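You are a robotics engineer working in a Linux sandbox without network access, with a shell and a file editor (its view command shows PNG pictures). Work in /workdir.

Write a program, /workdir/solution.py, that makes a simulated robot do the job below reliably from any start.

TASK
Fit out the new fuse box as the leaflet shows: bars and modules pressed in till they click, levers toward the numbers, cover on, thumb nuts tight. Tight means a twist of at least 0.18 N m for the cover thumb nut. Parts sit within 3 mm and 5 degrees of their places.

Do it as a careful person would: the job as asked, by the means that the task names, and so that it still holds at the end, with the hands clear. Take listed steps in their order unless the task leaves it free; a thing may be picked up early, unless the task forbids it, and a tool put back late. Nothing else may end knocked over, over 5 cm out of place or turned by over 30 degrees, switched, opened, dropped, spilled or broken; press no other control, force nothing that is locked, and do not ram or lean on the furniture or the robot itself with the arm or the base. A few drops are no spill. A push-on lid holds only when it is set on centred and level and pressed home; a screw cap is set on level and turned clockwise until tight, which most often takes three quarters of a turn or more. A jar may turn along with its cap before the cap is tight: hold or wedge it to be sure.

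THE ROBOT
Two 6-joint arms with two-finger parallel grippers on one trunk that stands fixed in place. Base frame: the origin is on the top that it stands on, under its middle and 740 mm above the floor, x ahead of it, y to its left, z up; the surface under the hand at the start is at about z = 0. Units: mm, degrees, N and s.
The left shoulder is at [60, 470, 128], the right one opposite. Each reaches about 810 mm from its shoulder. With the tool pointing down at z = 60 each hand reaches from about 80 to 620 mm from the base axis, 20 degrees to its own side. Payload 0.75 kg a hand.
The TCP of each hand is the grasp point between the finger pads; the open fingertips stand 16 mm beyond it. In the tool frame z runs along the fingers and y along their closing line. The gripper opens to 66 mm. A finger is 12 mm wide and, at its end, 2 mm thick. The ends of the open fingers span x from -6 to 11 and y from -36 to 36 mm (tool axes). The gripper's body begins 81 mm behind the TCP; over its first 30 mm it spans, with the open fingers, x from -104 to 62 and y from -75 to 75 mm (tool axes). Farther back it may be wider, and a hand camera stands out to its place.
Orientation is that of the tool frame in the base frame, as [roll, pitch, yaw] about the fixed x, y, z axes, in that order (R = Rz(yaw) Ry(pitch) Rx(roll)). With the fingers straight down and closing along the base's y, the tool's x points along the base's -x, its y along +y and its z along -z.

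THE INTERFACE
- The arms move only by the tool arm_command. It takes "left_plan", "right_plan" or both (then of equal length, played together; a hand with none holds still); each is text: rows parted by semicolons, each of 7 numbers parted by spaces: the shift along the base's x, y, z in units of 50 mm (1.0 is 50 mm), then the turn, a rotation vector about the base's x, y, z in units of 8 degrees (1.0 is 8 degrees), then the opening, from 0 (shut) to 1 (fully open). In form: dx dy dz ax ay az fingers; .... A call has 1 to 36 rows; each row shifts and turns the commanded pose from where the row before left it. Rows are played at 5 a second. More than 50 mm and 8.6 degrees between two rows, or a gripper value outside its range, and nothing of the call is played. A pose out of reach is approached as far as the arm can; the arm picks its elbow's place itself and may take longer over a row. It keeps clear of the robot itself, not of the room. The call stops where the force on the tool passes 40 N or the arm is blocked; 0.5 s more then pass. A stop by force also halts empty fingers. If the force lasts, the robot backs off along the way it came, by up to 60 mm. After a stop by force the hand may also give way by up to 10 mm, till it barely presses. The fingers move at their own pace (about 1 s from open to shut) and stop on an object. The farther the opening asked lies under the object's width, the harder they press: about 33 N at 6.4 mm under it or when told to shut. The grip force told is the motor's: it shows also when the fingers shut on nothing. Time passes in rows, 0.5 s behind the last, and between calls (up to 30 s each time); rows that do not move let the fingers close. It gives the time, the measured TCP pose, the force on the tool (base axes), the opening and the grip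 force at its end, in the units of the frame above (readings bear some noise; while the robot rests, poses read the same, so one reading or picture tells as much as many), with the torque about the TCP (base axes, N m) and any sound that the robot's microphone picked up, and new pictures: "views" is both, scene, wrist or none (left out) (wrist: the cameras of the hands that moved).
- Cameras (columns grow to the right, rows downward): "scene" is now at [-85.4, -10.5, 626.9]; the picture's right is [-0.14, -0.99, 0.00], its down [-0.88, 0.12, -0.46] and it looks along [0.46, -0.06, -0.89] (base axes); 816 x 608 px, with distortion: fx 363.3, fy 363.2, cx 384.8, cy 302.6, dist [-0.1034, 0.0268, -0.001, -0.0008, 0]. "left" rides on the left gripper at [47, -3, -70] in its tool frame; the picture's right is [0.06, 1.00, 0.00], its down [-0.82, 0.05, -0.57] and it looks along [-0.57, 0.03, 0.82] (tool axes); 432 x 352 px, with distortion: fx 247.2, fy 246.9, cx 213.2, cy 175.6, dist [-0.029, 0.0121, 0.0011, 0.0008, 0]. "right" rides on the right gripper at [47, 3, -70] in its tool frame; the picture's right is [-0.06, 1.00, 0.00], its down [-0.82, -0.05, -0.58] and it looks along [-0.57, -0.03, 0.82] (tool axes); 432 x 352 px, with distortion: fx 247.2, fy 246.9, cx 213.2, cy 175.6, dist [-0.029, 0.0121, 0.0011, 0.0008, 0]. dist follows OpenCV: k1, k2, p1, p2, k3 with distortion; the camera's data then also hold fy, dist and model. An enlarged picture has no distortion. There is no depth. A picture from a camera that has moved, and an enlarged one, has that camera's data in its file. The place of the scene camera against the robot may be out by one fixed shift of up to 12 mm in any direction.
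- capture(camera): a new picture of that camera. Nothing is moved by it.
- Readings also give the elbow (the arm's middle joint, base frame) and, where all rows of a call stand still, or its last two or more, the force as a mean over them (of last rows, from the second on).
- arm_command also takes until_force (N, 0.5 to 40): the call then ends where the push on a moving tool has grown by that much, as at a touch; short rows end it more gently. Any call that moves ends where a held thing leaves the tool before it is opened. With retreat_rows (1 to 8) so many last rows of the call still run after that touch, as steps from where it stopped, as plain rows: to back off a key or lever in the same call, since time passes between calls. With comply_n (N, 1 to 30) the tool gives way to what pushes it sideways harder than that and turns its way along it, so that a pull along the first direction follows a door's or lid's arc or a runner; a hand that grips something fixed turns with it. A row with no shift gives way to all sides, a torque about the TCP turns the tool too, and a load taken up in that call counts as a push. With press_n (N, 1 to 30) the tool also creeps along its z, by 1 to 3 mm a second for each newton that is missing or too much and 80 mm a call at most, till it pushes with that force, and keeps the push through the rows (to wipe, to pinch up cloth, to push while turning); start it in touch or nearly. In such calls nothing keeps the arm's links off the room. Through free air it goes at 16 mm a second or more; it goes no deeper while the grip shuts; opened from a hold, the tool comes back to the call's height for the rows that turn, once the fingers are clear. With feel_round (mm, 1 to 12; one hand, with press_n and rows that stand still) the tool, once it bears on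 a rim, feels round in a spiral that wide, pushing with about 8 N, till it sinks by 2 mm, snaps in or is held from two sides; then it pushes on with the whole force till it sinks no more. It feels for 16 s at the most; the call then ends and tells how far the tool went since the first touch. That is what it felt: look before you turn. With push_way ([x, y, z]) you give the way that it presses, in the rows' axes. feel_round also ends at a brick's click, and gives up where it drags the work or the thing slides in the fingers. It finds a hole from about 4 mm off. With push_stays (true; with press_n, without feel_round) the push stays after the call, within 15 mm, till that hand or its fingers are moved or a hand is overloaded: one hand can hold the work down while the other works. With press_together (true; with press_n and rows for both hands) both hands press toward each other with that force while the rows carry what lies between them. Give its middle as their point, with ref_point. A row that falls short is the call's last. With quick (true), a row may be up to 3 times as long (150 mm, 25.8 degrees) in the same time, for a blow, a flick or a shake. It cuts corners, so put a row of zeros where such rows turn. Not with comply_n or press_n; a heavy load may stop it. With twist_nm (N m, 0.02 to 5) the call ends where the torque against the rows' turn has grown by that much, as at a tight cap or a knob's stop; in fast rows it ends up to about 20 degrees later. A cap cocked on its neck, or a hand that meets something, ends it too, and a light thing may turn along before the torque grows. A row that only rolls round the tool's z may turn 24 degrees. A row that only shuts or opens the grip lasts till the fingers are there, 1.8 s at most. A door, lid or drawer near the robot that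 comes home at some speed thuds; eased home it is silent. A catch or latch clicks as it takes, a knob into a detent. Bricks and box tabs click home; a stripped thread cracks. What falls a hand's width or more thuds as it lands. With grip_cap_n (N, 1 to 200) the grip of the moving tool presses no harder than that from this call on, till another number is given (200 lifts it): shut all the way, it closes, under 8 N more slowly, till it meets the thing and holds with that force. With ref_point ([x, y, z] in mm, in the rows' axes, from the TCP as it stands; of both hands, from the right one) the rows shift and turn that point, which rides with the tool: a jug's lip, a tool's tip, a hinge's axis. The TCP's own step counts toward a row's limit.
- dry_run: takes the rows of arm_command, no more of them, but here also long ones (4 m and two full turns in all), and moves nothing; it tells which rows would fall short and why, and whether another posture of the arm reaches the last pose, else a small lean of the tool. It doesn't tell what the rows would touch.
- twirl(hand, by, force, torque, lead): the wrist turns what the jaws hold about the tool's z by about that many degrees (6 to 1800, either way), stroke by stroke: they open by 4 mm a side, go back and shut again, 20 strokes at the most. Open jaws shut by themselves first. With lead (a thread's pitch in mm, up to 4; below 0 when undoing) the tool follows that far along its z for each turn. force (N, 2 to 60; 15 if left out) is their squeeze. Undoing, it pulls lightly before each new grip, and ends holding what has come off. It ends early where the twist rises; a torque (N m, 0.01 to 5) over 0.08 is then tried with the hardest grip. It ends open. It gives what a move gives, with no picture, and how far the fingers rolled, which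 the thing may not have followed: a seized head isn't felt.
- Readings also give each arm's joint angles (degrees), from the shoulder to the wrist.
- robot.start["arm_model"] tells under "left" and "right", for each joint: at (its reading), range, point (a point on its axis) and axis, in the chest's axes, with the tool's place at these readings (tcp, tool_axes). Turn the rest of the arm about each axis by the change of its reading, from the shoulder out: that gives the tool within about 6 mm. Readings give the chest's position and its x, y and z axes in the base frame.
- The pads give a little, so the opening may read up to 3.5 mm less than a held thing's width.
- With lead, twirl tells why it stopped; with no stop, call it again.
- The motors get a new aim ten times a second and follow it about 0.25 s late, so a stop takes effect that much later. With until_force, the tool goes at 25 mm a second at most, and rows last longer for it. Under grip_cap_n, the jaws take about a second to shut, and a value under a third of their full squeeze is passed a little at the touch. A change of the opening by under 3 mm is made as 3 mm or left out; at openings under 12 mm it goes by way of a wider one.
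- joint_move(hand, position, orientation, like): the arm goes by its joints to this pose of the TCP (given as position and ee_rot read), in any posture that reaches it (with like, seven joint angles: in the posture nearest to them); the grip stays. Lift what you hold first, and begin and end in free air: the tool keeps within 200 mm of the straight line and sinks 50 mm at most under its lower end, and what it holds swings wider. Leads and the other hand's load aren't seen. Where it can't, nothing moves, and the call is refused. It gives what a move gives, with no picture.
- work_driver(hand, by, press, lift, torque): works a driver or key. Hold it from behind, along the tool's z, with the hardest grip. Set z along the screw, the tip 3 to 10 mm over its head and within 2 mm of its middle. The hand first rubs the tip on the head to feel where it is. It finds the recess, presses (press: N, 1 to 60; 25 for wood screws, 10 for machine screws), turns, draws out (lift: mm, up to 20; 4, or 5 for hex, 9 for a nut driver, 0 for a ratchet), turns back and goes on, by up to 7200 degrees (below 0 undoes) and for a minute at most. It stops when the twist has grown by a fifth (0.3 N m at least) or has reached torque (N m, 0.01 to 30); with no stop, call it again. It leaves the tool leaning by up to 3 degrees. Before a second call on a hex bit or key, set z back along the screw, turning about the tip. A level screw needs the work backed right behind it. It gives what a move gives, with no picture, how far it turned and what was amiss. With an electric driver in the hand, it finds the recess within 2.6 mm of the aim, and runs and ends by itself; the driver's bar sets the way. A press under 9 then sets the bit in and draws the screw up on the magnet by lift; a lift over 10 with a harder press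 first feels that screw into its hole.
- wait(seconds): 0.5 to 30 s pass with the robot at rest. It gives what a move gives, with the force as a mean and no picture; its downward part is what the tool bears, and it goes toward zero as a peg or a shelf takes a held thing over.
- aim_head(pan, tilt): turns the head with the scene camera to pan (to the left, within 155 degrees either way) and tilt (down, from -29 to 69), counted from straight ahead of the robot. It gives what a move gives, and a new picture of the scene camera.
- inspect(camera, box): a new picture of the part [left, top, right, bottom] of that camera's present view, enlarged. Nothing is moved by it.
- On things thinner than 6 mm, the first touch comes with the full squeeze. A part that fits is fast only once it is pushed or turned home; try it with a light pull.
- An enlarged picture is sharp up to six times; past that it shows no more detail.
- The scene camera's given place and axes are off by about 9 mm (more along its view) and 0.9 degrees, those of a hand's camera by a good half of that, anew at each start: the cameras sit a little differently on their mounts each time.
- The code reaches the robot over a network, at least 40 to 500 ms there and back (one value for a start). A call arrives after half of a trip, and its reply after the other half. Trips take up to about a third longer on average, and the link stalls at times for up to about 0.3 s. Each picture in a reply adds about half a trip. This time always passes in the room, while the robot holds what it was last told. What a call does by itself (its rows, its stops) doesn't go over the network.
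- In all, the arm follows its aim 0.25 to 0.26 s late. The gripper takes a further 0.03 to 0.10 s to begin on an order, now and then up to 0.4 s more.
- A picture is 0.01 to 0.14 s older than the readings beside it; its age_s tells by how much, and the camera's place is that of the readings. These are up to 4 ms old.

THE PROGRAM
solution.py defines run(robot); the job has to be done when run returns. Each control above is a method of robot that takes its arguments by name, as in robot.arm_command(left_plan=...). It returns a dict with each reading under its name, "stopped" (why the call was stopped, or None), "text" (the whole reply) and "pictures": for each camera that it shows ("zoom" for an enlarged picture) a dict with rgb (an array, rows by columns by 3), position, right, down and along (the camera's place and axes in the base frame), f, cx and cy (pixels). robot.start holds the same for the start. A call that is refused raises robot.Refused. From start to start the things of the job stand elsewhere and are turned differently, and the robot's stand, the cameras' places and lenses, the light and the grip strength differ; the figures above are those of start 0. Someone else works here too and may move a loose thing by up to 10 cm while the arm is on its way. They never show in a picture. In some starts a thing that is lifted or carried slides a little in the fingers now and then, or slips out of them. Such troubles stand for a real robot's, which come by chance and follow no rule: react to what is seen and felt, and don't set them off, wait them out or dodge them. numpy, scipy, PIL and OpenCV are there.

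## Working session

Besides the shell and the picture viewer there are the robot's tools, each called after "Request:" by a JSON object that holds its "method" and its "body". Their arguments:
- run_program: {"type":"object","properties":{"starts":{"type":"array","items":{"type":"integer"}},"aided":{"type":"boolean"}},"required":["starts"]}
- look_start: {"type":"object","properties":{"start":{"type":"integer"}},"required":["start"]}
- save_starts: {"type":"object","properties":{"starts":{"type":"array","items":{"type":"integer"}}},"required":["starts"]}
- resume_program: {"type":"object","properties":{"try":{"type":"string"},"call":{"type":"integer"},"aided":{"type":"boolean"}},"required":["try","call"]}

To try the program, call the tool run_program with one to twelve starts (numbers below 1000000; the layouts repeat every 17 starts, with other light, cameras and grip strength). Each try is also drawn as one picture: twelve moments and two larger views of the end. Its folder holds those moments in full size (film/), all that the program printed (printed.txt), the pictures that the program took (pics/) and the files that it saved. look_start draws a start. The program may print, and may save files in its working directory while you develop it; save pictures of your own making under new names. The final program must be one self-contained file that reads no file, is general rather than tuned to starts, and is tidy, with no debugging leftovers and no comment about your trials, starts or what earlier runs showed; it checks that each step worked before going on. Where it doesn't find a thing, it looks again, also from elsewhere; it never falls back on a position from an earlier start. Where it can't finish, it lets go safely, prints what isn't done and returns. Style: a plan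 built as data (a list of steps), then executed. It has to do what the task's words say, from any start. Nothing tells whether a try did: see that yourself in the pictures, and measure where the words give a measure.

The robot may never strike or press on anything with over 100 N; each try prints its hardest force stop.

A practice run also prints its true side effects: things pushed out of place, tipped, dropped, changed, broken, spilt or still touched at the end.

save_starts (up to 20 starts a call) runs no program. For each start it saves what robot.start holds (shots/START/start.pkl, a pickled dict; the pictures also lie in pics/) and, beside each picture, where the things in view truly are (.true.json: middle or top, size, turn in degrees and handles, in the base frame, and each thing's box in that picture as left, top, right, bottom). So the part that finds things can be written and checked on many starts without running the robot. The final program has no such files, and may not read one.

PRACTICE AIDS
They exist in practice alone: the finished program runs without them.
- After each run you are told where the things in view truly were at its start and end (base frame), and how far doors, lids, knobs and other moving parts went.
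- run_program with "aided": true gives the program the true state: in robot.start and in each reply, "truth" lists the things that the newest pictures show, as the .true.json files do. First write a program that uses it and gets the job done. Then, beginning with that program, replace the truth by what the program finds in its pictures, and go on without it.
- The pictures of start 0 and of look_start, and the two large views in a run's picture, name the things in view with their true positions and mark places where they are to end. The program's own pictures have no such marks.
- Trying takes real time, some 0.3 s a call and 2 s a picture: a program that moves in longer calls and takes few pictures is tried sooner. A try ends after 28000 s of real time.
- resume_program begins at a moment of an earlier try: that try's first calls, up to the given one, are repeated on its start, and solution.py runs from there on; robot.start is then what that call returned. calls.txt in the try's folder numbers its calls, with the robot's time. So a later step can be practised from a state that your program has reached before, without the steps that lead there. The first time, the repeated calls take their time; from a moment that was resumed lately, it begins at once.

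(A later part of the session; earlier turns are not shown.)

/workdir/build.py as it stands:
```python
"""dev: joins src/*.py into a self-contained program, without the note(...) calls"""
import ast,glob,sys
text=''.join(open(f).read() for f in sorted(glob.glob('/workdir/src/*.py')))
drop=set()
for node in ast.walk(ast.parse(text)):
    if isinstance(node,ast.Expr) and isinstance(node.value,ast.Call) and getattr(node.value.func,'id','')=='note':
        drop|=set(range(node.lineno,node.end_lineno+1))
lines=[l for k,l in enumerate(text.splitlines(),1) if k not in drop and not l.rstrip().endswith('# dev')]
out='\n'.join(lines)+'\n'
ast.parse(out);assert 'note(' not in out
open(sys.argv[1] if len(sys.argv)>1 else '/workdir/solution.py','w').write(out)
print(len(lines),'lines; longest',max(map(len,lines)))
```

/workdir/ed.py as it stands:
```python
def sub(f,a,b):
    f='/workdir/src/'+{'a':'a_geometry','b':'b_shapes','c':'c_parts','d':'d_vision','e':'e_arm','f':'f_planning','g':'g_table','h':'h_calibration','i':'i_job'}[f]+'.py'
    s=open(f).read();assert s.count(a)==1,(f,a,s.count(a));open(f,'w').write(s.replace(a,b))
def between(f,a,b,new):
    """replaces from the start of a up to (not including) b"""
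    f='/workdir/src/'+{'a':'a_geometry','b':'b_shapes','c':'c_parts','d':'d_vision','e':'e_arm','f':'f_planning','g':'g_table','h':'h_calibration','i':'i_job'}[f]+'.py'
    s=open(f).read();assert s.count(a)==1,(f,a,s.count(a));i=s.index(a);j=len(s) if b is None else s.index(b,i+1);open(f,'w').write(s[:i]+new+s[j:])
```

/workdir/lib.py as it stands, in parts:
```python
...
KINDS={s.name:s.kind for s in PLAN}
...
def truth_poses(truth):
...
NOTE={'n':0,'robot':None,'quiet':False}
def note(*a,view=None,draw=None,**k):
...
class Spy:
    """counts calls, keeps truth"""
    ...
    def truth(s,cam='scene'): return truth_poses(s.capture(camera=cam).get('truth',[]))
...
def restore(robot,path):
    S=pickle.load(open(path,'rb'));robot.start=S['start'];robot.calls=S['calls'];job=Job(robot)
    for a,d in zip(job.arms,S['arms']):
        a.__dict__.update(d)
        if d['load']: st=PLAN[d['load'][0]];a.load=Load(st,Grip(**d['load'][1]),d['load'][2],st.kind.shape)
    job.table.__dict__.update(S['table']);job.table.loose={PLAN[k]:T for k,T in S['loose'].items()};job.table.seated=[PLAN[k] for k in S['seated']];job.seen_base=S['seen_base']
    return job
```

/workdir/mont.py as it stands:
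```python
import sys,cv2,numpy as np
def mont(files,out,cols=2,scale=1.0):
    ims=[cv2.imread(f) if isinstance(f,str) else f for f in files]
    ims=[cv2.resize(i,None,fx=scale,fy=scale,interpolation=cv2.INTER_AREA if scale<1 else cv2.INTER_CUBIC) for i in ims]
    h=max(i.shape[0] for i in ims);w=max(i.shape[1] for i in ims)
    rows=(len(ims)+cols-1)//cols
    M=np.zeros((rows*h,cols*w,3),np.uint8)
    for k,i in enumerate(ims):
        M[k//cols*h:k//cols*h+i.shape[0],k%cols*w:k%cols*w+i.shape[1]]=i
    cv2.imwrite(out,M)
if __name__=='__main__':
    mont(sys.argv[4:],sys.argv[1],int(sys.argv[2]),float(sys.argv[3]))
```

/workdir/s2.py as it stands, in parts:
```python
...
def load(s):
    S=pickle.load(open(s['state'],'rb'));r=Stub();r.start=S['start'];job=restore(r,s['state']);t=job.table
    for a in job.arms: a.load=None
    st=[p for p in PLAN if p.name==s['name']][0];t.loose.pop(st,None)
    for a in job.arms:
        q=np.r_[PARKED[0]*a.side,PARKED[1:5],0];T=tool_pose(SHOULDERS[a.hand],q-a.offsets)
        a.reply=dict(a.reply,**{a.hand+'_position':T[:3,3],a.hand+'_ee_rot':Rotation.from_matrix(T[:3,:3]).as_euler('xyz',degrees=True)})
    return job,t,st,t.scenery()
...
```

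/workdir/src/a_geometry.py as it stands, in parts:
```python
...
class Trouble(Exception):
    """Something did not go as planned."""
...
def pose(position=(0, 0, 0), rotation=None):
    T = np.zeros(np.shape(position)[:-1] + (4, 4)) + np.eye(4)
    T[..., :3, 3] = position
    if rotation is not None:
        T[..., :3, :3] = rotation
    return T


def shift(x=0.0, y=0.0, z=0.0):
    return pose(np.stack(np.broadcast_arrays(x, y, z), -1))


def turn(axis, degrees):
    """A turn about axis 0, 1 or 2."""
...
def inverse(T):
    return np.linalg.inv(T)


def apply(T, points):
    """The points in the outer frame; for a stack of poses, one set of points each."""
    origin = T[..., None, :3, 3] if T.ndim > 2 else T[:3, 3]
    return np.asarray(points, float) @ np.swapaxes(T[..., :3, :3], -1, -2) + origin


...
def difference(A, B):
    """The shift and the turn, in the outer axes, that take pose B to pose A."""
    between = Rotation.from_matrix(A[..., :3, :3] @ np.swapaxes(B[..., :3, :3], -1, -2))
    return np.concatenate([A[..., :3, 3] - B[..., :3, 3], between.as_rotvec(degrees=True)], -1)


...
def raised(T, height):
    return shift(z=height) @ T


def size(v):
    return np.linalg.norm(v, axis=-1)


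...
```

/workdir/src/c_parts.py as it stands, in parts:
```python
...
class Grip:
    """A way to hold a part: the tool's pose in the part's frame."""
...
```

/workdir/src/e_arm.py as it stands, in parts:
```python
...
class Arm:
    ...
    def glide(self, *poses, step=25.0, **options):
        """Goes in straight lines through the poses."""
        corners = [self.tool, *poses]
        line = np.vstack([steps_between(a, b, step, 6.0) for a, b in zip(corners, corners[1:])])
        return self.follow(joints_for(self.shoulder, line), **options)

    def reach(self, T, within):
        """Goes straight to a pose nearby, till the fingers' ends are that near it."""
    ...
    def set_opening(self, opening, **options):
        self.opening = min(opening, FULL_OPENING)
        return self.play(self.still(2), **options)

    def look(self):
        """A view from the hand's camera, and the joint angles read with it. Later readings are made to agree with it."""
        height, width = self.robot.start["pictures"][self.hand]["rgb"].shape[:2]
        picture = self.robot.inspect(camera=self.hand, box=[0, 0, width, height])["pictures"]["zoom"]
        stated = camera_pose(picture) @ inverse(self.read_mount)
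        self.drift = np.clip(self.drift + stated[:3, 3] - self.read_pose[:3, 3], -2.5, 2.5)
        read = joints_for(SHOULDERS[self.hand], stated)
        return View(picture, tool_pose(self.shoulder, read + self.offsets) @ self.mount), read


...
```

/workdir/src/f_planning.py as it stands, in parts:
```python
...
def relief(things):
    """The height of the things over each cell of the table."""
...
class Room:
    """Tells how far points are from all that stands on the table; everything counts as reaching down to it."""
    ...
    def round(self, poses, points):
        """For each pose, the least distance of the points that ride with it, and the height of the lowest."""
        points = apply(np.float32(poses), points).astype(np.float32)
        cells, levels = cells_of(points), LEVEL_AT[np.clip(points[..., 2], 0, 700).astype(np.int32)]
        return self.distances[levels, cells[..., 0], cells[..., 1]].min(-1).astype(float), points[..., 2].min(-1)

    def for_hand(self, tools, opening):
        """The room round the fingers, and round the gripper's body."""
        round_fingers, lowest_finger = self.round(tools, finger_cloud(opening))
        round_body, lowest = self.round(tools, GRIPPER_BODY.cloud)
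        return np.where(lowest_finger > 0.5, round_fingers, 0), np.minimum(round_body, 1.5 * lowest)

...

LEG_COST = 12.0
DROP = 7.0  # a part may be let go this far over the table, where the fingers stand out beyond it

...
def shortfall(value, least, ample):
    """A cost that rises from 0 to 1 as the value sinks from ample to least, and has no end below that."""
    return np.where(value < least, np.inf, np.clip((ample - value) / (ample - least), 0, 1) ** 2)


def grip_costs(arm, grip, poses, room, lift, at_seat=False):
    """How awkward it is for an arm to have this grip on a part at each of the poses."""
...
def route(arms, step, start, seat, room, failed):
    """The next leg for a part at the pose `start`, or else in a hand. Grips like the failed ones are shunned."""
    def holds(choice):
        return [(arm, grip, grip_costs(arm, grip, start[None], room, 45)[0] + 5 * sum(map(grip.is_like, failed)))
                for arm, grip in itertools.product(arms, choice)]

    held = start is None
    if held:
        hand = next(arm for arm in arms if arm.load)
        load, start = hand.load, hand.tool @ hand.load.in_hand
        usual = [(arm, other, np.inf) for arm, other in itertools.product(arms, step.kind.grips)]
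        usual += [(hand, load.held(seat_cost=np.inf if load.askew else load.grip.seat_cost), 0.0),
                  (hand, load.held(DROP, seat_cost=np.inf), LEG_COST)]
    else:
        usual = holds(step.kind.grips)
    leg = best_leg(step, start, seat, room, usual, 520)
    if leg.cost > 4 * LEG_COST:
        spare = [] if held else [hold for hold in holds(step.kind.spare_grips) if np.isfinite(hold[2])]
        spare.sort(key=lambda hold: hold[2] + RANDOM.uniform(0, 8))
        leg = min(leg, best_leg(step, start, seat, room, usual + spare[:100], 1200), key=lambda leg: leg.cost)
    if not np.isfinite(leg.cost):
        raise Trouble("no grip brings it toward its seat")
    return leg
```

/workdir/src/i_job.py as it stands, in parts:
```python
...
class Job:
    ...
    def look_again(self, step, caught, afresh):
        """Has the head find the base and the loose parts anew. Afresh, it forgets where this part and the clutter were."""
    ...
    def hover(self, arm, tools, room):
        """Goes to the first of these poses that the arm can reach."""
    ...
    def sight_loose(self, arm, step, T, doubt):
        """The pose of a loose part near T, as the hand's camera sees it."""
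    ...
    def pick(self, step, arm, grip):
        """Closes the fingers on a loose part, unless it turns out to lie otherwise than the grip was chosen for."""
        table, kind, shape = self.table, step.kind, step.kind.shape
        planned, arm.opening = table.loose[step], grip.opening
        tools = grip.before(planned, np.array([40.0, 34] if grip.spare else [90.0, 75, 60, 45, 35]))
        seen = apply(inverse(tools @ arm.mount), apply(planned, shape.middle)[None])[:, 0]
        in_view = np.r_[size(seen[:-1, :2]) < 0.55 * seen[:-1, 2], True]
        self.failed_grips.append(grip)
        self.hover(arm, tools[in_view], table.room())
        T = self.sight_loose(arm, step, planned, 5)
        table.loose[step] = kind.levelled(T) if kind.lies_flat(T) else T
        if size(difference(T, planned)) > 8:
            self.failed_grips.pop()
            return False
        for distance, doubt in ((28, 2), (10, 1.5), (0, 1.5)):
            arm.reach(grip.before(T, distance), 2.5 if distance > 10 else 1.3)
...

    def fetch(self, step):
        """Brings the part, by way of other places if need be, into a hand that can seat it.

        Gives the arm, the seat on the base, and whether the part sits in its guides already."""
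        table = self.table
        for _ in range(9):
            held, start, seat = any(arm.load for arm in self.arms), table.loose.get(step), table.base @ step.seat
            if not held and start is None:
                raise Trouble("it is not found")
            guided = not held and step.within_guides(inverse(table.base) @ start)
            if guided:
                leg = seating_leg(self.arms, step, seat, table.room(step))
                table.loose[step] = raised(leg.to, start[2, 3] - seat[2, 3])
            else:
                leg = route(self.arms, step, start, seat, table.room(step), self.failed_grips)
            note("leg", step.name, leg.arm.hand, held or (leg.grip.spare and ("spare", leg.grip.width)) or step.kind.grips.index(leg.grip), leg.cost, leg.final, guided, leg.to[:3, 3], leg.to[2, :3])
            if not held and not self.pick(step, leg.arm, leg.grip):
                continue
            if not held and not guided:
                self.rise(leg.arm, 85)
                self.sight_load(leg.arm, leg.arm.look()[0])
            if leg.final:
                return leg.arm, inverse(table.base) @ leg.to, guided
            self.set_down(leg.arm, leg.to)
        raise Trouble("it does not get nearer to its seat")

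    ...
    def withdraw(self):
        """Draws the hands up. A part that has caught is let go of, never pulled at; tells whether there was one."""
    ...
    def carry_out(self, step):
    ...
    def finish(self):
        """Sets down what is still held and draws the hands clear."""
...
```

```bash
cd /workdir; cat > mc.py <<'E'
# jittered layouts: how often has a part no grip at all?
from lib import *
import json
from scipy.spatial import cKDTree
NOTE['quiet']=True
class R: pass
def foot(kind,T):
    v=apply(T,kind.shape.vertices)[:,:2];h=v[ConvexHull(v).vertices];return np.vstack([np.linspace(a,b,30) for a,b in zip(h,np.roll(h,1,0))])
def inside(F,p): return cv2.pointPolygonTest(cv2.convexHull(np.float32(F)),tuple(map(float,p)),False)>=0
def layout(n):
    tr=json.load(open(f'/workdir/shots/{n}/pics/000_scene.true.json'))
    tr=tr if isinstance(tr,list) else tr[[k for k in tr if isinstance(tr[k],list)][0]]
    P=truth_poses(tr)
    if 'leaflet' in P: P['leaflet']=P['leaflet']@turn(2,90)
    return P
def arms():
    out=[]
    for h in SHOULDERS:
        a=R();a.hand=h;a.shoulder=SHOULDERS[h];a.load=None;out.append(a)
    return out
def jitter(P,name,rng):
    F={k:foot(KINDS[k],T) for k,T in P.items() if k!=name};tree=cKDTree(np.vstack(list(F.values())));kind=KINDS[name]
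    for _ in range(200):
        m=apply(P[name],kind.shape.middle)*(1,1,0);p=m+np.r_[rng.uniform(-45,45,2),0]
        T=pose(p)@turn(2,rng.uniform(0,360))@pose(-m)@P[name]
        if min(size((p-s)[:2]) for s in SHOULDERS.values())<578 and p[0]<605 and tree.query(foot(kind,T))[0].min()>20 and not any(inside(f,p[:2]) for f in F.values()): return T
def room_of(P,without): return Room(relief([(KINDS[k].shape if k!='leaflet' else LEAFLET_STEPS,T) for k,T in P.items() if k!=without]+FIXTURES))
if __name__=='__main__':
    rng=np.random.default_rng(int(sys.argv[1]));A=arms();bad=[];cnt=0
    for n in range(17):
        P=layout(n)
        if 'leaflet' not in P: continue
        for st in PLAN:
            if st.name not in P or 'breaker' in st.name or st.kind is COVER: continue
            room=room_of(P,st.name)
            for _ in range(12):
                T=jitter(P,st.name,rng)
                if T is None: continue
                cnt+=1
                if not any(np.isfinite(grip_costs(a,g,T[None],room,45)[0]) for gs in (lambda:st.kind.grips,lambda:st.kind.spare_grips) for g in gs() for a in A):
                    bad.append((n,st.name,T));print(n,st.name,apply(inverse(P['leaflet'])@T,st.kind.shape.middle),(inverse(P['leaflet'])@T)[:2,2],flush=True)
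    print(len(bad),cnt);pickle.dump(bad,open(f'/tmp/bad{sys.argv[1]}.pkl','wb'))
E
(timeout 550 python mc.py 1 > /tmp/o1 2>&1 & timeout 550 python mc.py 2 > /tmp/o2 2>&1; wait); cat /tmp/o1 /tmp/o2
```

```text
0 neutral bar [-140.91   -5.19    7.  ] [ 0.99 -0.14]
10 neutral bar [ -4.97 262.25   7.  ] [-0.37 -0.93]
2 1176
0 neutral bar [-133.59  -12.17    7.  ] [1.   0.03]
0 neutral bar [-134.44   44.58    7.  ] [1.   0.09]
10 neutral bar [ -2.59 265.22   7.  ] [ 0.2  -0.98]
12 earth bar [-131.57  -44.72    7.  ] [ 1.   -0.02]
12 earth bar [-144.07  -18.27    7.  ] [0.99 0.13]
12 earth bar [-142.35  -77.26    7.  ] [1.   0.02]
15 neutral bar [ -3.17 248.15   7.  ] [-0.13 -0.99]
7 1176
```

```bash
cd /workdir; python - <<'E'
from ed import *
sub('f','''    if not np.isfinite(leg.cost):
        raise Trouble("no grip brings it toward its seat")
    return leg
''','''    return leg if np.isfinite(leg.cost) else None


def best_shove(arms, kind, T, room, room_without):
    """An arm, a pose of its shut fingers behind a part, and the direction in which they push it toward more room."""
    ways, points = turn(2, np.arange(0, 360, 15.0))[:, :3, 0], apply(T, kind.shape.vertices)
    ends, middle = pose(SHOVE * ways) @ T, apply(T, kind.shape.middle)
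    free = np.min([room_without.round(pose(share * SHOVE * ways) @ raised(T, 4), kind.shape.cloud)[0] for share in (0.5, 1)], 0)
    after = np.min([grip_costs(arm, grip, ends, room_without, 45) for arm in arms for grip in kind.grips], 0)
    way_costs = np.minimum(after, 20) + 6 * shortfall(free, 1, 20)
    behind = np.r_[middle[:2], points[:, 2].min() + 5] + ways * (((points - middle) @ ways.T).min(0)[:, None] - SHOVE_GAP)
    chosen, (bearing, lean, roll) = RANDOM.integers(len(ways), size=6000), RANDOM.uniform(0, (360, 40, 360), (6000, 3)).T
    tips = pose(behind[chosen]) @ turn(2, bearing) @ turn(1, lean) @ turn(2, roll) @ DOWN
    pushed, shut = pose((SHOVE + SHOVE_GAP) * ways[chosen]) @ tips, Grip(pose(-FINGER_END), 0, 0)
    costs = np.array([grip_costs(arm, shut, tips, room, 45) + grip_costs(arm, shut, pushed, room_without, 45)
                      + np.where(arm.would_see(raised(tips @ shut.T, 45), middle), way_costs[chosen], np.inf) for arm in arms])
    if not np.isfinite(costs.min()):
        raise Trouble("it can be neither gripped nor pushed")
    hand, best = np.unravel_index(costs.argmin(), costs.shape)
    return arms[hand], tips[best] @ shut.T, ways[chosen[best]]
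''')
sub('f','''"""The next leg for a part at the pose `start`, or else in a hand. Grips like the failed ones are shunned."""''','''"""The next leg, if any, for a part at the pose `start` or else in a hand. Grips like failed ones are shunned."""''')
sub('f','''LEG_COST = 12.0
''','''LEG_COST, SHOVE, SHOVE_GAP = 12.0, 40.0, 10.0
''')
sub('e','''    def look(self):''','''    def would_see(self, tools, point):
        """For each pose of the tool, whether the point would lie well within the hand's picture."""
        seen = apply(inverse(tools @ self.mount), point[None])[:, 0]
        return size(seen[:, :2]) < 0.55 * seen[:, 2]

    def look(self):''')
sub('i','''        seen = apply(inverse(tools @ arm.mount), apply(planned, shape.middle)[None])[:, 0]
        in_view = np.r_[size(seen[:-1, :2]) < 0.55 * seen[:-1, 2], True]
''','''        in_view = np.r_[arm.would_see(tools[:-1], apply(planned, shape.middle)), True]
''')
sub('i','''    def fetch(self, step):''','''    def shove(self, step):
        """Pushes a part that no grip can get at toward more room."""
        table, planned = self.table, self.table.loose[step]
        arm, start, way = best_shove(self.arms, step.kind, planned, table.room(), table.room(step))
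        arm.opening = 50
        self.hover(arm, raised(start, np.array([45.0])), table.room())
        start = shift(*difference(self.sight_loose(arm, step, planned, 5), planned)[:2]) @ start
        arm.set_opening(0)
        arm.reach(raised(start, 10), 2.5)
        arm.glide(start, pose((SHOVE + SHOVE_GAP) * way) @ start, step=6, touching=True, until_force=20)
        note("shoved", arm.hand, way, start[:3, 3], start[:3, 2], arm.reply["stopped"])
        arm.glide(pose((0, 0, 12) - 6 * way) @ arm.tool, rest=0)
        table.loose[step] = pose(SHOVE * way) @ planned

    def fetch(self, step):''')
sub('i','''                leg = route(self.arms, step, start, seat, table.room(step), self.failed_grips)
''','''                leg = route(self.arms, step, start, seat, table.room(step), self.failed_grips)
            if leg is None:
                if not held:
                    self.shove(step)
                raise Trouble("no grip brings it toward its seat")
''')
E
cat > /tmp/d2.py <<'E'
import sys;sys.path.insert(0,'/workdir')
from mc import *
from p3 import R as RR
r=RR();r.Refused=Exception;job=restore(r,'runs/036_start117/state_prep.pkl')
for n,name,T in pickle.load(open('/tmp/bad1.pkl','rb'))+pickle.load(open('/tmp/bad2.pkl','rb')):
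    P=layout(n);P[name]=T;t0=time.time();kind=KINDS[name];room=room_of(P,name)
    try:
        arm,start,way=best_shove(job.arms,kind,T,room_of(P,None),room)
        print(n,name,arm.hand,way,start[:3,2],room.for_hand(start[None],0),min(grip_costs(a,g,(pose(40*way)@T)[None],room,45)[0] for a in job.arms for g in kind.grips),'%.1fs'%(time.time()-t0))
    except Trouble as e: print(n,name,e)
E
python /tmp/d2.py
cat > solution.py <<'E'
import sys; sys.path.insert(0,'/workdir')
from lib import *
def run(robot):
    robot=Spy(robot);reply=robot.start;job=restore(robot,'/workdir/runs/036_start117/state_prep.pkl')
    for a in job.arms: a.reply=reply
    for k in (0,1,2,9,11):
        st=PLAN[k];a=robot.truth()[st.name];job.shove(st);job.look_again(st,job.withdraw(),False);b=robot.truth()[st.name]
        note('MOVED',st.name,difference(b,a),difference(job.table.loose[st],b))
    job.carry_out(PLAN[0]);job.finish()
E
```

```text
0 neutral bar right [-0.71  0.71  0.  ] [ 0.43  0.07 -0.9 ] (array([10.]), array([27.])) 1.699684715515941 1.3s
10 neutral bar left [0.87 0.5  0.  ] [ 0.29 -0.52 -0.81] (array([25.]), array([32.])) 8.723326918469848 0.7s
0 neutral bar right [-0.97 -0.26  0.  ] [ 0.32  0.08 -0.94] (array([3.]), array([17.])) 2.5693452970527333 0.9s
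0 neutral bar right [-0.97 -0.26  0.  ] [ 0.35  0.11 -0.93] (array([8.]), array([10.])) 3.1214940829340243 1.0s
10 neutral bar left [0. 1. 0.] [-0.05 -0.47 -0.88] (array([17.]), array([10.])) 5.704276940653351 0.8s
12 earth bar left [-0.97 -0.26  0.  ] [ 0.44 -0.07 -0.89] (array([1.]), array([18.])) 1.7766876755035437 0.9s
12 earth bar left [-0.71 -0.71  0.  ] [ 0.34  0.02 -0.94] (array([17.]), array([17.])) 0.7829764216698037 0.9s
12 earth bar left [-0.87  0.5   0.  ] [ 0.3  -0.05 -0.95] (array([8.]), array([17.])) 0.8217616099647453 0.8s
15 neutral bar left [1. 0. 0.] [ 0.08 -0.51 -0.86] (array([27.]), array([29.])) inf 0.7s
```

Request:
{"method": "resume_program", "body": {"try": "036_start117", "call": 116, "aided": true}}

```text
start 117: the program ran to its end; ended at 452 s after 257 calls; force stops 0; side effects: none; picture: runs/038_start117/film.png
truly, at the start (base frame, mm): fuse box base middle [201.0, -41.0, 42.0], turned 73.0 degrees; fuse box cover middle [133.0, 258.0, 31.0], turned -6.0 degrees; neutral terminal bar middle [597.0, 275.0, 7.0], turned 40.0 degrees; earth terminal bar middle [395.0, 253.0, 7.0], turned 38.0 degrees; main switch middle [525.0, -375.0, 18.0], turned -86.0 degrees; earth leakage switch middle [416.0, -233.0, 18.0], turned 78.0 degrees; circuit breaker middle [267.0, -326.0, 37.0], turned -110.0 degrees; circuit breaker middle [282.0, -232.0, 37.0], turned -86.0 degrees; circuit breaker middle [280.0, -421.0, 37.0], turned -100.0 degrees; circuit breaker middle [299.0, -275.0, 37.0], turned -85.0 degrees; circuit breaker middle [369.0, -363.0, 37.0], turned -115.0 degrees; blank module middle [100.0, -273.0, 9.0], turned -164.0 degrees; cover thumb nut middle [397.0, -66.0, 9.0], turned -91.0 degrees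; cover thumb nut middle [396.0, -9.0, 9.0], turned -170.0 degrees; fuse box leaflet middle [587.0, -2.0, 133.0], turned -91.0 degrees; stripped gear middle [220.0, -560.0, 10.0], turned -90.0 degrees
truly, at the end (base frame, mm): fuse box base middle [201.0, -41.0, 42.0], turned 73.0 degrees; fuse box cover middle [133.0, 258.0, 31.0], turned -6.0 degrees; neutral terminal bar middle [129.0, -67.0, 48.0], turned 73.0 degrees; earth terminal bar middle [369.0, 271.0, 7.0], turned 46.0 degrees; main switch middle [555.0, -359.0, 18.0], turned -79.0 degrees; earth leakage switch middle [416.0, -233.0, 18.0], turned 78.0 degrees; circuit breaker middle [267.0, -326.0, 37.0], turned -110.0 degrees; circuit breaker middle [282.0, -232.0, 37.0], turned -86.0 degrees; circuit breaker middle [280.0, -421.0, 37.0], turned -100.0 degrees; circuit breaker middle [299.0, -275.0, 37.0], turned -85.0 degrees; circuit breaker middle [369.0, -363.0, 37.0], turned -115.0 degrees; blank module middle [70.0, -268.0, 9.0], turned -172.0 degrees; cover thumb nut middle [441.0, -62.0, 9.0], turned -87.0 degrees; cover thumb nut middle [396.0, -9.0, 9.0], turned -170.0 degrees; wing nut middle [380.0, 525.0, 11.0], turned -98.0 degrees; wing nut middle [440.0, 570.0, 11.0], turned -70.0 degrees
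```

```bash
cd /workdir; ./lg 038_start117 | grep -E "shoved|MOVED|leg|TROUB|on seat|pressed"; python mont.py view/a.png 3 0.5 $(grep -h leaflet runs/036_start116/log.txt | awk '{printf "runs/036_start116/n%04d.jpg ", $1}')
```

```text
2 c122 t181 shoved left [-0.9  0.5  0. ] [623.6 266.3  19.1] [ 0.2 -0.3 -0.9] None
20 c152 t187 MOVED neutral bar [-37.5  20.6   0.   -0.    0.    3. ] [-2.5 -1.5  0.   0.  -0.  -0.5]
22 c158 t218 shoved left [-0.9  0.5  0. ] [424.  238.8  21.1] [ 0.1 -0.  -1. ] None
40 c188 t224 MOVED earth bar [-27.2  16.9   0.   -0.    0.    8. ] [-1.7 -0.9  0.  -0.  -0.   0.3]
42 c194 t254 shoved right [0.9 0.5 0. ] [ 480.4 -407.8   19.8] [ 0.3  0.4 -0.9] None
60 c225 t259 MOVED main switch [25.5 15.4  0.  -0.   0.   7. ] [ 2.9 -0.7 -0.4  0.  -0.  -2.1]
62 c231 t290 shoved right [-1.   0.3  0. ] [ 155.5 -282.3   20.6] [ 0.  -0.1 -1. ] None
80 c261 t297 MOVED blank module [-29.    0.5   0.   -0.   -0.   -8. ] [-0.2 -0.1 -0.4  0.   0.  -0.7]
82 c267 t327 shoved right [1. 0. 0.] [370.3 -73.9  19.2] [ 0.2  0.3 -0.9] None
100 c297 t334 MOVED first thumb nut [44.  4.  0.  0.  0.  4.] [ -5.    0.8   0.    0.    0.  141.7]
101 c297 t334 leg neutral bar left 8 30.46 False False [469.1 384.2   7. ] [0. 1. 0.]
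115 c319 t377 leg neutral bar left 37 15.98 False False [451.1 361.1   0. ] [0. 0. 1.]
129 c343 t411 leg neutral bar left 1 2.76 True False [128.5 -66.5  35.5] [0. 0. 1.]
154 c366 t439 pressed 10 True [ 0.2 -0.2  0.1 -0.5 -0.7  0.4] [0.0, 6.0, -3.2]
156 c370 t444 on seat neutral bar 0.76 0.63 [-0.6 -0.3 -0.4 -0.   1.5  0.1]
```

View /workdir/view/a.png

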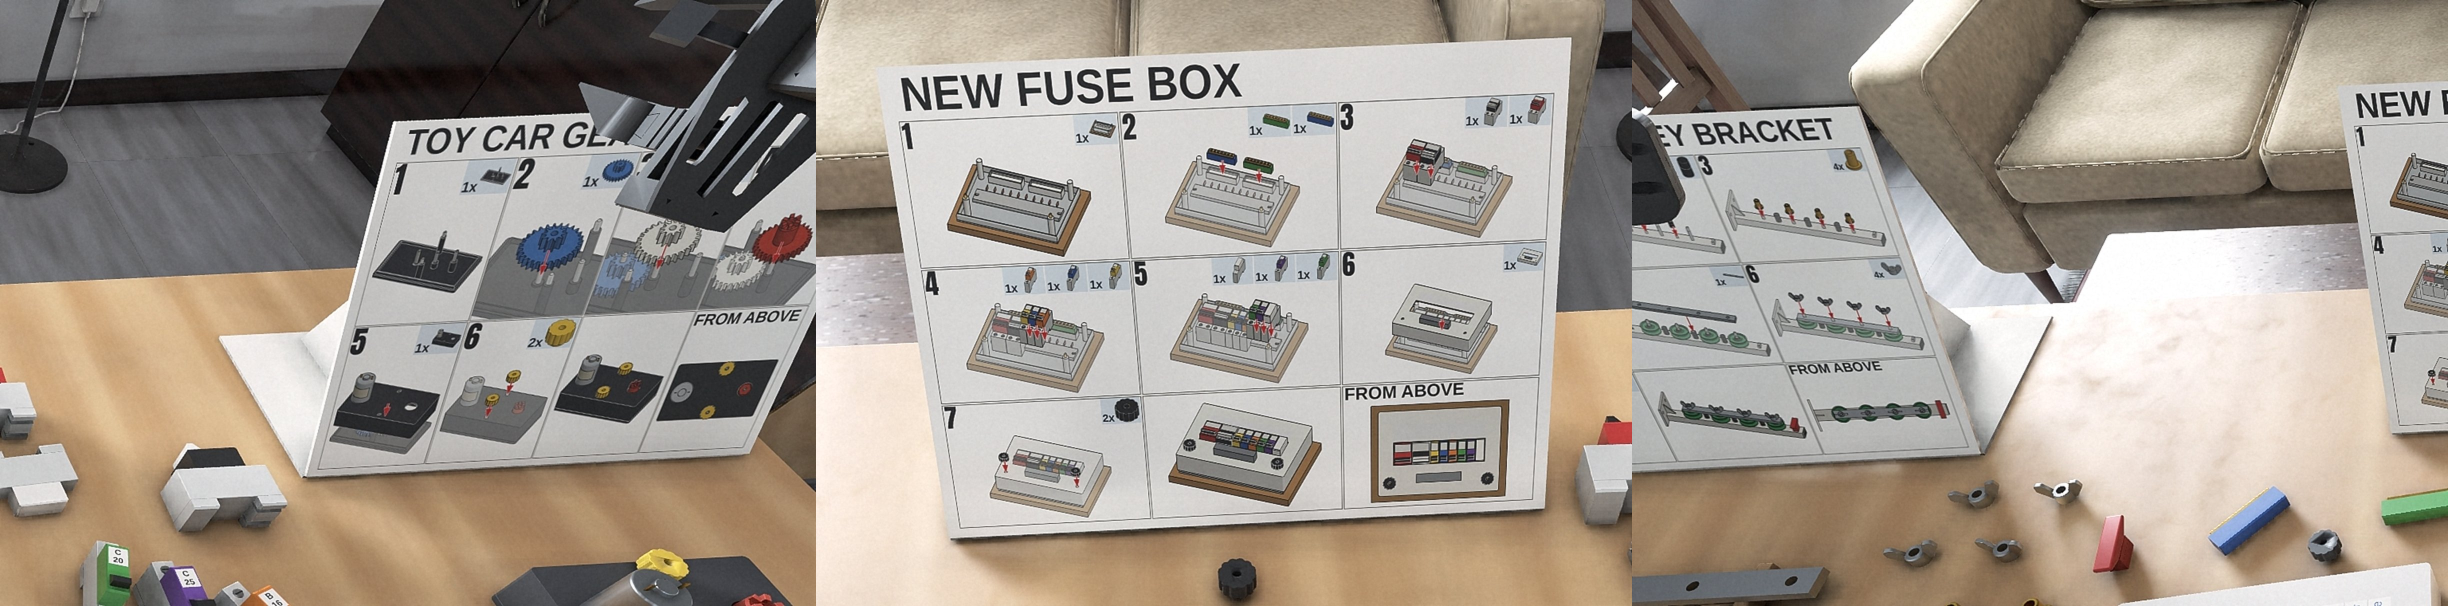

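```bash
cd /workdir; python build.py /tmp/s.py; cat lint.py | head -30; for f in src/*.py; do awk -v f=$f 'length>120 && !/note\(/ {print f":"NR": "$0}' $f; done | sed 's/^src.//; s/_[a-z]*.py//' 
```

```text
2219 lines; longest 151
"""dev: unused names in solution.py"""
import ast,re,sys
src=open('/workdir/solution.py').read();tree=ast.parse(src)
loads={n.id for n in ast.walk(tree) if isinstance(n,ast.Name) and isinstance(n.ctx,ast.Load)}|{n.attr for n in ast.walk(tree) if isinstance(n,ast.Attribute) and isinstance(n.ctx,ast.Load)}
for n in ast.walk(tree):
    if isinstance(n,(ast.FunctionDef,ast.ClassDef)) and n.name not in loads and not n.name.startswith('__'): print('unused def',n.name,n.lineno)
    if isinstance(n,ast.Attribute) and isinstance(n.ctx,ast.Store) and n.attr not in loads: print('unused attr',n.attr,n.lineno)
    if isinstance(n,ast.AnnAssign) and n.target.id not in loads: print('unused field',n.target.id,n.lineno)
    if isinstance(n,(ast.Import,ast.ImportFrom)):
        for a in n.names:
            if (a.asname or a.name) not in loads: print('unused import',a.name)
    if isinstance(n,ast.FunctionDef):
        l={m.id for m in ast.walk(n) if isinstance(m,ast.Name) and isinstance(m.ctx,ast.Load)}
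        for m in ast.walk(n):
            if isinstance(m,ast.Name) and isinstance(m.ctx,ast.Store) and m.id not in l and m.id!='_': print('unused local',n.name,m.id,m.lineno)
            if isinstance(m,ast.arg) and m.arg not in l and m.arg!='self': print('unused arg',n.name,m.arg,m.lineno)
for n in tree.body:
    if isinstance(n,ast.Assign):
        for m in ast.walk(n):
            if isinstance(m,ast.Name) and isinstance(m.ctx,ast.Store) and m.id not in loads: print('unused global',m.id,m.lineno)
for k,l in enumerate(src.splitlines(),1):
    if len(l)>int(sys.argv[1]): print('long',k,len(l))
b:90:                 points.append([a + (i * (b - a) + j * (c - a)) / count for i in range(count + 1) for j in range(count + 1 - i)])
b:139:             areas = np.prod(np.ptp(flat, axis=0)) / len(rays) * np.bincount(colours[hit])[colours[faces]] / np.bincount(colours[faces])[colours[faces]]
b:147:             sides.append((eye + rays[faces] * depth[faces, None], colours[faces], areas, points[edges], ways[edges], length,
c:18:     pieces += [block("copper", x - 0.5, x + 0.5, 24, 34.8, FLOOR, BLADE_TOP) for x in (np.arange(10) - 4.5) * SLOT_PITCH]
c:23:                    rod("white", side * 104, 60, 6, FLOOR, POST_TOP), rod("white", side * STUD_X, STUD_Y, 7, FLOOR, POST_TOP),
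c:44:             block("brass", -31, 31, -4, 4, 18, 22.8), *(rod("grey", x, 0, 2.8, 22.8, 23.5, 9) for x in np.arange(-3, 4) * 8.5)]
c:103:     return [Grip(pose(end) @ way @ DOWN @ turn(2, flip) @ pose(-FINGER_END), width, opening, **notes) for flip in (0, 180)]
c:140:             for grip in grips((0, 0, 4.0 + abs(lean) / 12), turn(2, yaw) @ turn(1, lean), 26, 40, seat_cost=np.inf if lean else 0)]
c:161: BAR_PINCHES = [pinch for x in (-25, -12, 0, 12, 25) for pinch in (((x, 0, 10), ACROSS_Y, 14), ((x, 0, 11.5), ACROSS_Z, 23))]
c:187:             swept = np.vstack([finger_cloud(width + 3), *(finger_cloud(opening) - (0, 0, back) for back in (0, 4, 12, 24))])
c:207:         level = turn(2, np.degrees(np.arctan2(between[1, 0] - between[0, 1], between[0, 0] + between[1, 1]))) @ self.rest_of(T)
c:220:     return Kind(Shape(module_pieces(slots, nose, lever), 1.5), nose, sides, (0, 0, 0), module_grips(slots), module_pinches(slots))
d:183:         profile = sum(sample(self.view.tone, np.clip(line + side * self.along[:, None], 0, corner)) for side in (-1.5, 0, 1.5))
d:250:         moves = np.vstack([best, np.repeat(best, 20, 0) + RANDOM.standard_normal((320, 16)) / 8 @ (best - best.mean(0))])
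d:267:             twin.edges = tuple(values[weight > 0.35] for values in (points, outline.ways, shape.edges[2][outline.index]))
d:303:         fit = fit_edges(view, shape, hunt(view, shape, best.T, prior * (1, 3)[attempt % 2], others), prior, others, (4, 2, 2), T)
d:324:     x, y = np.moveaxis(unit(view.project(points + shape.sketch.edge_ways[side] @ poses[:, :3, :3].swapaxes(1, 2)) - pixels), -1, 0)
d:380:     for step, survivors in np.repeat([(0.06, 60), (0.05, 40), (0.035, 28), (0.025, 18), (0.015, 12), (0.01, 4)], repeats, 0):
d:398:     poses = turn(2, RANDOM.uniform(-kind.swing, kind.swing, count)) @ kind.rests[RANDOM.integers(len(kind.rests), size=count)]
d:409: EDGE_WIDTH, EDGE_PAR = 8.0, 0.3  # an edge counts like a strip of colour that wide, by how much stronger it shows than that
d:417:             values = cv2.resize(np.float32(values).reshape(*grid.shape[:2], -1), (view.width, view.height), interpolation=how)
d:422:         which, colours, shade, depth = map(np.concatenate, zip(*(view.render(part, things + scenery) for part in np.array_split(pixels, 8))))
d:426:         self.explained = np.max([view.ground] + [view.likeness(colour) * full(colours == colour, 5) for colour in np.unique(colours)], 0)
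d:454:             return np.clip((sample(self.depth, view.project(points)) - (points - view.eye) @ view.T[:3, 2]) / 8 + 2, 0, 1)
d:459:         gains = sum(sample(self.gain(colour, blur), pixels) * (sketch.face_colours[side] == colour) for colour in np.unique(shape.colours))
d:472:         pixels = np.column_stack(np.divmod(RANDOM.choice(len(chances), count, p=chances / chances.sum()), view.width)[::-1])
d:474:         poses = moved(poses, RANDOM.standard_normal((count, 6)) * (0, 0, 0, 1, 1, 0) * RANDOM.choice((2, 6, 15, 35), (count, 1)))
e:74:         self.caught |= any(line.startswith("heard") and ("snap" in line or "click" in line) for line in reply["text"].splitlines())
e:86:         return self.still(len(poses) - 1) + np.c_[difference(poses[1:], poses[:-1]) / (50, 50, 50, 8, 8, 8), np.zeros(len(poses) - 1)]
e:133:         torques = np.array([T[:3, axis] @ np.cross(point - T[:3, 3], (0, 0, -1)) / 1000 for T, axis in zip(frames, JOINT_AXES)])
e:135:         if not self.play(self.rows([self.aim(q, self.lead + share * (lead - self.lead)) for share in shares]))["stopped"]:
e:153:         """A view from the hand's camera, and the joint angles read with it. Later readings are made to agree with it."""
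f:74:     ways = [[start, tucked(start, a), tucked(end, b), end] for a, b in sorted(itertools.product(shares, shares), key=sum)]
f:77:         between = tucked(start + RANDOM.uniform(0, 1, 6) * (end - start), 1) + RANDOM.normal(0, 1, 6) * (10, 15, 15, 10, 10, 40)
f:141:     poses = pose(places) @ turn(2, RANDOM.uniform(0, 360, len(places))) @ kind.rests[sides] @ turn(2, RANDOM.choice(kind.symmetries, len(places)))
f:151:     at_seats = np.array([grip_costs(arm, grip, seats, room, step.fastening.over, True) + grip.seat_cost for arm, grip, _ in holds])
f:152:     strokes = np.maximum.accumulate([np.roll(at_seats, k, 1) for k in range(1 + step.fastening.stroke * len(seats) // 360)])
f:170:     return best_leg(step, seat, seat, room, [(arm, grip, 0.0) for arm, grip in itertools.product(arms, step.kind.grips)], 0)
f:200:     free = np.min([room_without.round(pose(share * SHOVE * ways) @ raised(T, 4), kind.shape.cloud)[0] for share in (0.5, 1)], 0)
f:203:     behind = np.r_[middle[:2], points[:, 2].min() + 5] + ways * (((points - middle) @ ways.T).min(0)[:, None] - SHOVE_GAP)
f:204:     chosen, (bearing, lean, roll) = RANDOM.integers(len(ways), size=6000), RANDOM.uniform(0, (360, 40, 360), (6000, 3)).T
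f:208:                       + np.where(arm.would_see(raised(tips @ shut.T, 45), middle), way_costs[chosen], np.inf) for arm in arms])
g:11:          3: Shape([block("dark", -40, 40, -45, 45, 0, 330)]), 6: Shape(GRIPPER_BODY.pieces + finger_pieces(66, 4, True))}
g:66:             pixels = flat * (1 + lens["dist"][0] * radial + lens["dist"][1] * radial ** 2) * lens["f"] + (lens["cx"], lens["cy"])
g:105:         for T in [*Novelty(self.view, known, scenery, self.clutter).search(kind, 1)[0], self.base @ pose(-kind.shape.middle)]:
g:135:             unmoved = step in scores and hint is not None and size(apply(self.loose[step], middle) - apply(hint, middle)) < 6
g:163:             if not found or resemblance(self.view, LEAFLET.shape, found[0][None], np.float32(~self.view.silhouette(taken)), 1.5) < 0.24:
g:166:             fits = [sight(self.view, LEAFLET.shape, T, prior, taken) for T in found[:3] if size(T[:3, 3] - found[0][:3, 3]) < 40]
g:176:             other = cv2.morphologyEx(cv2.morphologyEx(other, cv2.MORPH_OPEN, np.ones((2, 2))), cv2.MORPH_CLOSE, np.ones((7, 7)))
g:196:     shown = min(1.0, view.shows(view.project(points)).mean() / 0.85) ** 2 * min(1.0, np.mean(~view.hidden(points, others)) / 0.4)
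h:30:         self.table.base, self.table.correction = self.base @ shift(*values[:2]) @ turn(2, values[2]), from_vector(values[3:9])
h:32:             arm.offsets, arm.mount, arm.shoulder = own[:6], moved(arm.read_mount, own[6:12]), SHOULDERS[arm.hand] + own[12:]
h:43:                 expected = inverse(tool_pose(seen.arm.shoulder, seen.stated + seen.arm.offsets) @ seen.arm.mount) @ self.table.base
h:57:         cameras = raised(self.table.base, 30) @ turn(2, bearing) @ turn(1, slant) @ shift(z=distance) @ DOWN @ turn(2, roll) @ aside
h:75:             doubt = swayed(view.eye, self.table.base, evenly(8, 3.5) if seen < 2 else evenly(3, 1.2)) + np.diag([9, 9, 9, 1, 1, 1])
h:76:             base = sight(view, BASE.shape, self.table.base, np.linalg.inv(doubt), [(fingers(width), tool)], 4 if seen < 2 else 2)
h:77:             tips = sight(view, Shape(finger_pieces(width), 0.7), tool, np.linalg.inv(swayed(view.eye, tool, evenly(4, 0.6))))
i:74:             table.find_parts([step for step in PLAN if step not in table.seated and (not views or step not in table.loose)])
i:81:         """Has the head find the base and the loose parts anew. Afresh, it forgets where this part and the clutter were."""
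i:130:             near, far = (sight(view, kind.shape, level, spreads(d, d, 0.8, 0.35, 0.35, 0.2 if upright_nut else 0.7 * d), others, tries)
i:260:         """The base's pose as the hand's camera sees it. It stands on the table, so its height and tilt are well known."""
i:267:             fit = max(fit, sight(view, table.box, expected, spreads(5, 5, 1.2, 0.3, 0.3, 2), others, 2), key=lambda fit: fit.quality)
i:352:             nut, press = self.seen_base @ shift(*off[:3]) @ seat, 2.0 if off[2] > load.step.fastening.resting - 1 else 0.5
i:406:             aside -= way.dodge * np.clip(difference(inverse(self.seen_base) @ arm.tool @ arm.load.in_hand, seat)[4], -1, 1)
```

```bash
cd /workdir; sed -n 1,12p src/b_shapes.py; sed -n 35,162p src/b_shapes.py
```

```text
# ---------------------------------------------------------------------------
# Shapes: rigid things made of convex, coloured pieces
# ---------------------------------------------------------------------------

COLOURS = {"table": (178, 140, 98), "wood": (156, 116, 79), "white": (218, 216, 211), "grey": (189, 184, 177),
           "floor": (162, 157, 153), "steel": (124, 123, 120), "copper": (140, 90, 64), "brass": (170, 130, 55),
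           "dark": (54, 52, 51), "red": (196, 62, 58), "yellow": (221, 190, 77), "blue": (68, 106, 176),
           "orange": (210, 124, 60), "green": (90, 152, 79), "purple": (122, 82, 154), "slate": (160, 165, 174)}
COLOUR_NAMES = list(COLOURS)

class Shape:
    """Planes for ray casting, and samples of the edges and faces for matching with pictures."""

    def __init__(self, pieces, spacing=2.0):
        self.pieces, self.spacing = pieces, spacing
        self.vertices = np.vstack([vertices for vertices, _ in pieces])
        self.low, self.high = self.vertices.min(0), self.vertices.max(0)
        self.middle, self.span = (self.low + self.high) / 2, size(self.high - self.low)
        self.hulls = [ConvexHull(vertices) for vertices, _ in pieces]
        planes = [np.unique(hull.equations.round(4) + 0.0, axis=0) for hull in self.hulls]
        self.planes = np.vstack(planes).astype(np.float32)
        self.first_plane = np.cumsum([0] + [len(p) for p in planes[:-1]])
        self.plane_piece = np.repeat(np.arange(len(planes)), [len(p) for p in planes])
        self.colours = np.array([COLOUR_NAMES.index(colour) for _, colour in pieces])

    def gaps(self, points):
        """For each point and piece, how far the point lies outside it (negative inside)."""
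        heights = np.asarray(points, np.float32) @ self.planes[:, :3].T + self.planes[:, 3]
        return np.maximum.reduceat(heights, self.first_plane, axis=1)

    def piece_at(self, points):
        gaps = self.gaps(points)
        return np.where(gaps.min(1) < 0, gaps.argmin(1), -1)

    def cast(self, origin, rays):
        """Where rays first meet the shape, in ray lengths (inf for a miss), and on which plane."""
        rays = np.asarray(rays, np.float32)
        depth, plane = np.full(len(rays), np.inf), np.zeros(len(rays), int)
        with np.errstate(divide="ignore", invalid="ignore"):
            ends = (np.array([self.low, self.high])[:, None] - origin) / rays
        near = np.flatnonzero(np.maximum(ends.min(0).max(1), 0) <= ends.max(0).min(1) + 1e-4)
        if len(near):
            rate = self.planes[:, :3] @ rays[near].T
            rate[np.abs(rate) < 1e-6] = 1e-6
            reach = -(self.planes[:, :3] @ np.float32(origin) + self.planes[:, 3])[:, None] / rate
            inward, outward = np.where(rate < 0, reach, np.float32(0)), np.where(rate > 0, reach, np.float32(np.inf))
            spans = list(zip(self.first_plane, [*self.first_plane[1:], len(self.planes)]))
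            enter = np.array([inward[a:b].max(0) for a, b in spans])
            enter[enter >= np.array([outward[a:b].min(0) for a, b in spans])] = np.inf
            depth[near] = enter.min(0)
            plane[near] = np.where(self.plane_piece[:, None] == enter.argmin(0), inward, -1).argmax(0)
        return depth, plane

    def sees(self, eye, points):
        """Which points on the shape are in sight from the eye."""
        return self.cast(eye, points - eye)[0] > 1.0 - 0.8 / size(points - eye)

    @cached_property
    def cloud(self):
        """Points all over the surface, for telling how near the shape comes to other things."""
        spacing = max(self.spacing, self.span / 22)
        points = [self.vertices]
        for hull in self.hulls:
            for a, b, c in hull.points[hull.simplices]:
                count = int(max(size(b - a), size(c - a), size(c - b)) / spacing * 1.5) + 1
                points.append([a + (i * (b - a) + j * (c - a)) / count for i in range(count + 1) for j in range(count + 1 - i)])
        points = np.vstack(points)
        return points[np.unique(np.floor(points / spacing), axis=0, return_index=True)[1]]

    @cached_property
    def edges(self):
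        """Points on the edges, their directions and the normals of the two faces that meet there."""
        rows = []
        for index, hull in enumerate(self.hulls):
            for a, b in zip(np.repeat(np.arange(len(hull.neighbors)), 3), hull.neighbors.ravel()):
                if a < b and size(hull.equations[a] - hull.equations[b]) > 1e-3:
                    start, end = hull.points[np.intersect1d(hull.simplices[a], hull.simplices[b])]
                    count = max(1, round(size(end - start) / self.spacing))
                    rows += [(index, *start + (end - start) * (k + 0.5) / count, *unit(end - start),
                              *hull.equations[a, :3], *hull.equations[b, :3]) for k in range(count)]
        piece, points, ways, first, second = np.split(np.array(rows), [1, 4, 7, 10], axis=1)
        cosine = np.sum(first * second, 1, keepdims=True)
        over_first = self.piece_at(points + 0.3 * unit(first * cosine - second) + 0.05 * first)
        over_second = self.piece_at(points + 0.3 * unit(second * cosine - first) + 0.05 * second)
        other = np.maximum(over_first, over_second)
        seam = (other >= 0) & (self.colours[other] == self.colours[piece[:, 0].astype(int)])
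        keep = ((over_first < 0) | (over_second < 0)) & ~seam
        return points[keep], ways[keep], np.stack([first, second], 1)[keep]

    def edges_seen(self, eye, index):
        """Which of these edge samples show as an outline or a crease from the eye."""
        points, normals = self.edges[0][index], self.edges[2][index]
        facing = np.einsum("nij,nj->ni", normals, eye - points)
        sharp = np.sum(normals[:, 0] * normals[:, 1], 1) < 0.9
        seen = (facing.max(1) > 0) & ((facing.min(1) <= 0) | sharp)
        seen[seen] = self.sees(eye, points[seen])
        return seen

    @cached_property
    def sketch(self):
        """What shows of the shape from each of many directions."""
        heights, angles = np.linspace(-0.99, 0.99, 120), np.arange(120) * np.pi * (3 - np.sqrt(5))
        directions = np.c_[np.sqrt(1 - heights ** 2)[:, None] * np.c_[np.cos(angles), np.sin(angles)], heights]
        points, ways, _ = self.edges
        sides = []
        for eye in self.middle + max(3 * self.span, 600) * directions:
            square = np.linalg.svd((eye - self.middle)[None])[2][1:]
            flat = (self.vertices - self.middle) @ square.T
            rays = self.middle + RANDOM.uniform(flat.min(0), flat.max(0), (700, 2)) @ square - eye
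            depth, plane = self.cast(eye, rays)
            hit = np.flatnonzero(np.isfinite(depth))
            colours = self.colours[self.plane_piece[plane]]
            share = np.bincount(colours[hit])[colours[hit]] ** -0.5
            faces = RANDOM.choice(hit, 60, p=share / share.sum())
            areas = np.prod(np.ptp(flat, axis=0)) / len(rays) * np.bincount(colours[hit])[colours[faces]] / np.bincount(colours[faces])[colours[faces]]
            edges = np.arange(len(points))[::1 + len(points) // 400]
            edges = edges[self.edges_seen(eye, edges)]
            length = len(edges) * (1 + len(points) // 400) * self.spacing
            across = unit(np.cross(ways[edges], points[edges] - eye)) * (4 + self.span / 80)
            beside = np.vstack([points[edges] + across, points[edges] - across])
            beside = beside[np.isinf(self.cast(eye, beside - eye)[0])]
            edges = edges[np.linspace(0, len(edges) - 1, 70).astype(int)]
            sides.append((eye + rays[faces] * depth[faces, None], colours[faces], areas, points[edges], ways[edges], length,
                          beside[np.linspace(0, len(beside) - 1, 30).astype(int)]))
        return Sketch(directions, *map(np.array, zip(*sides)))


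@dataclass
class Sketch:
    """For each direction: points on the faces, points on the edges, and points just outside the outline."""
    directions: np.ndarray
    face_points: np.ndarray
    face_colours: np.ndarray
    face_areas: np.ndarray
    edge_points: np.ndarray
    edge_ways: np.ndarray
    edge_length: np.ndarray
    halo_points: np.ndarray
```

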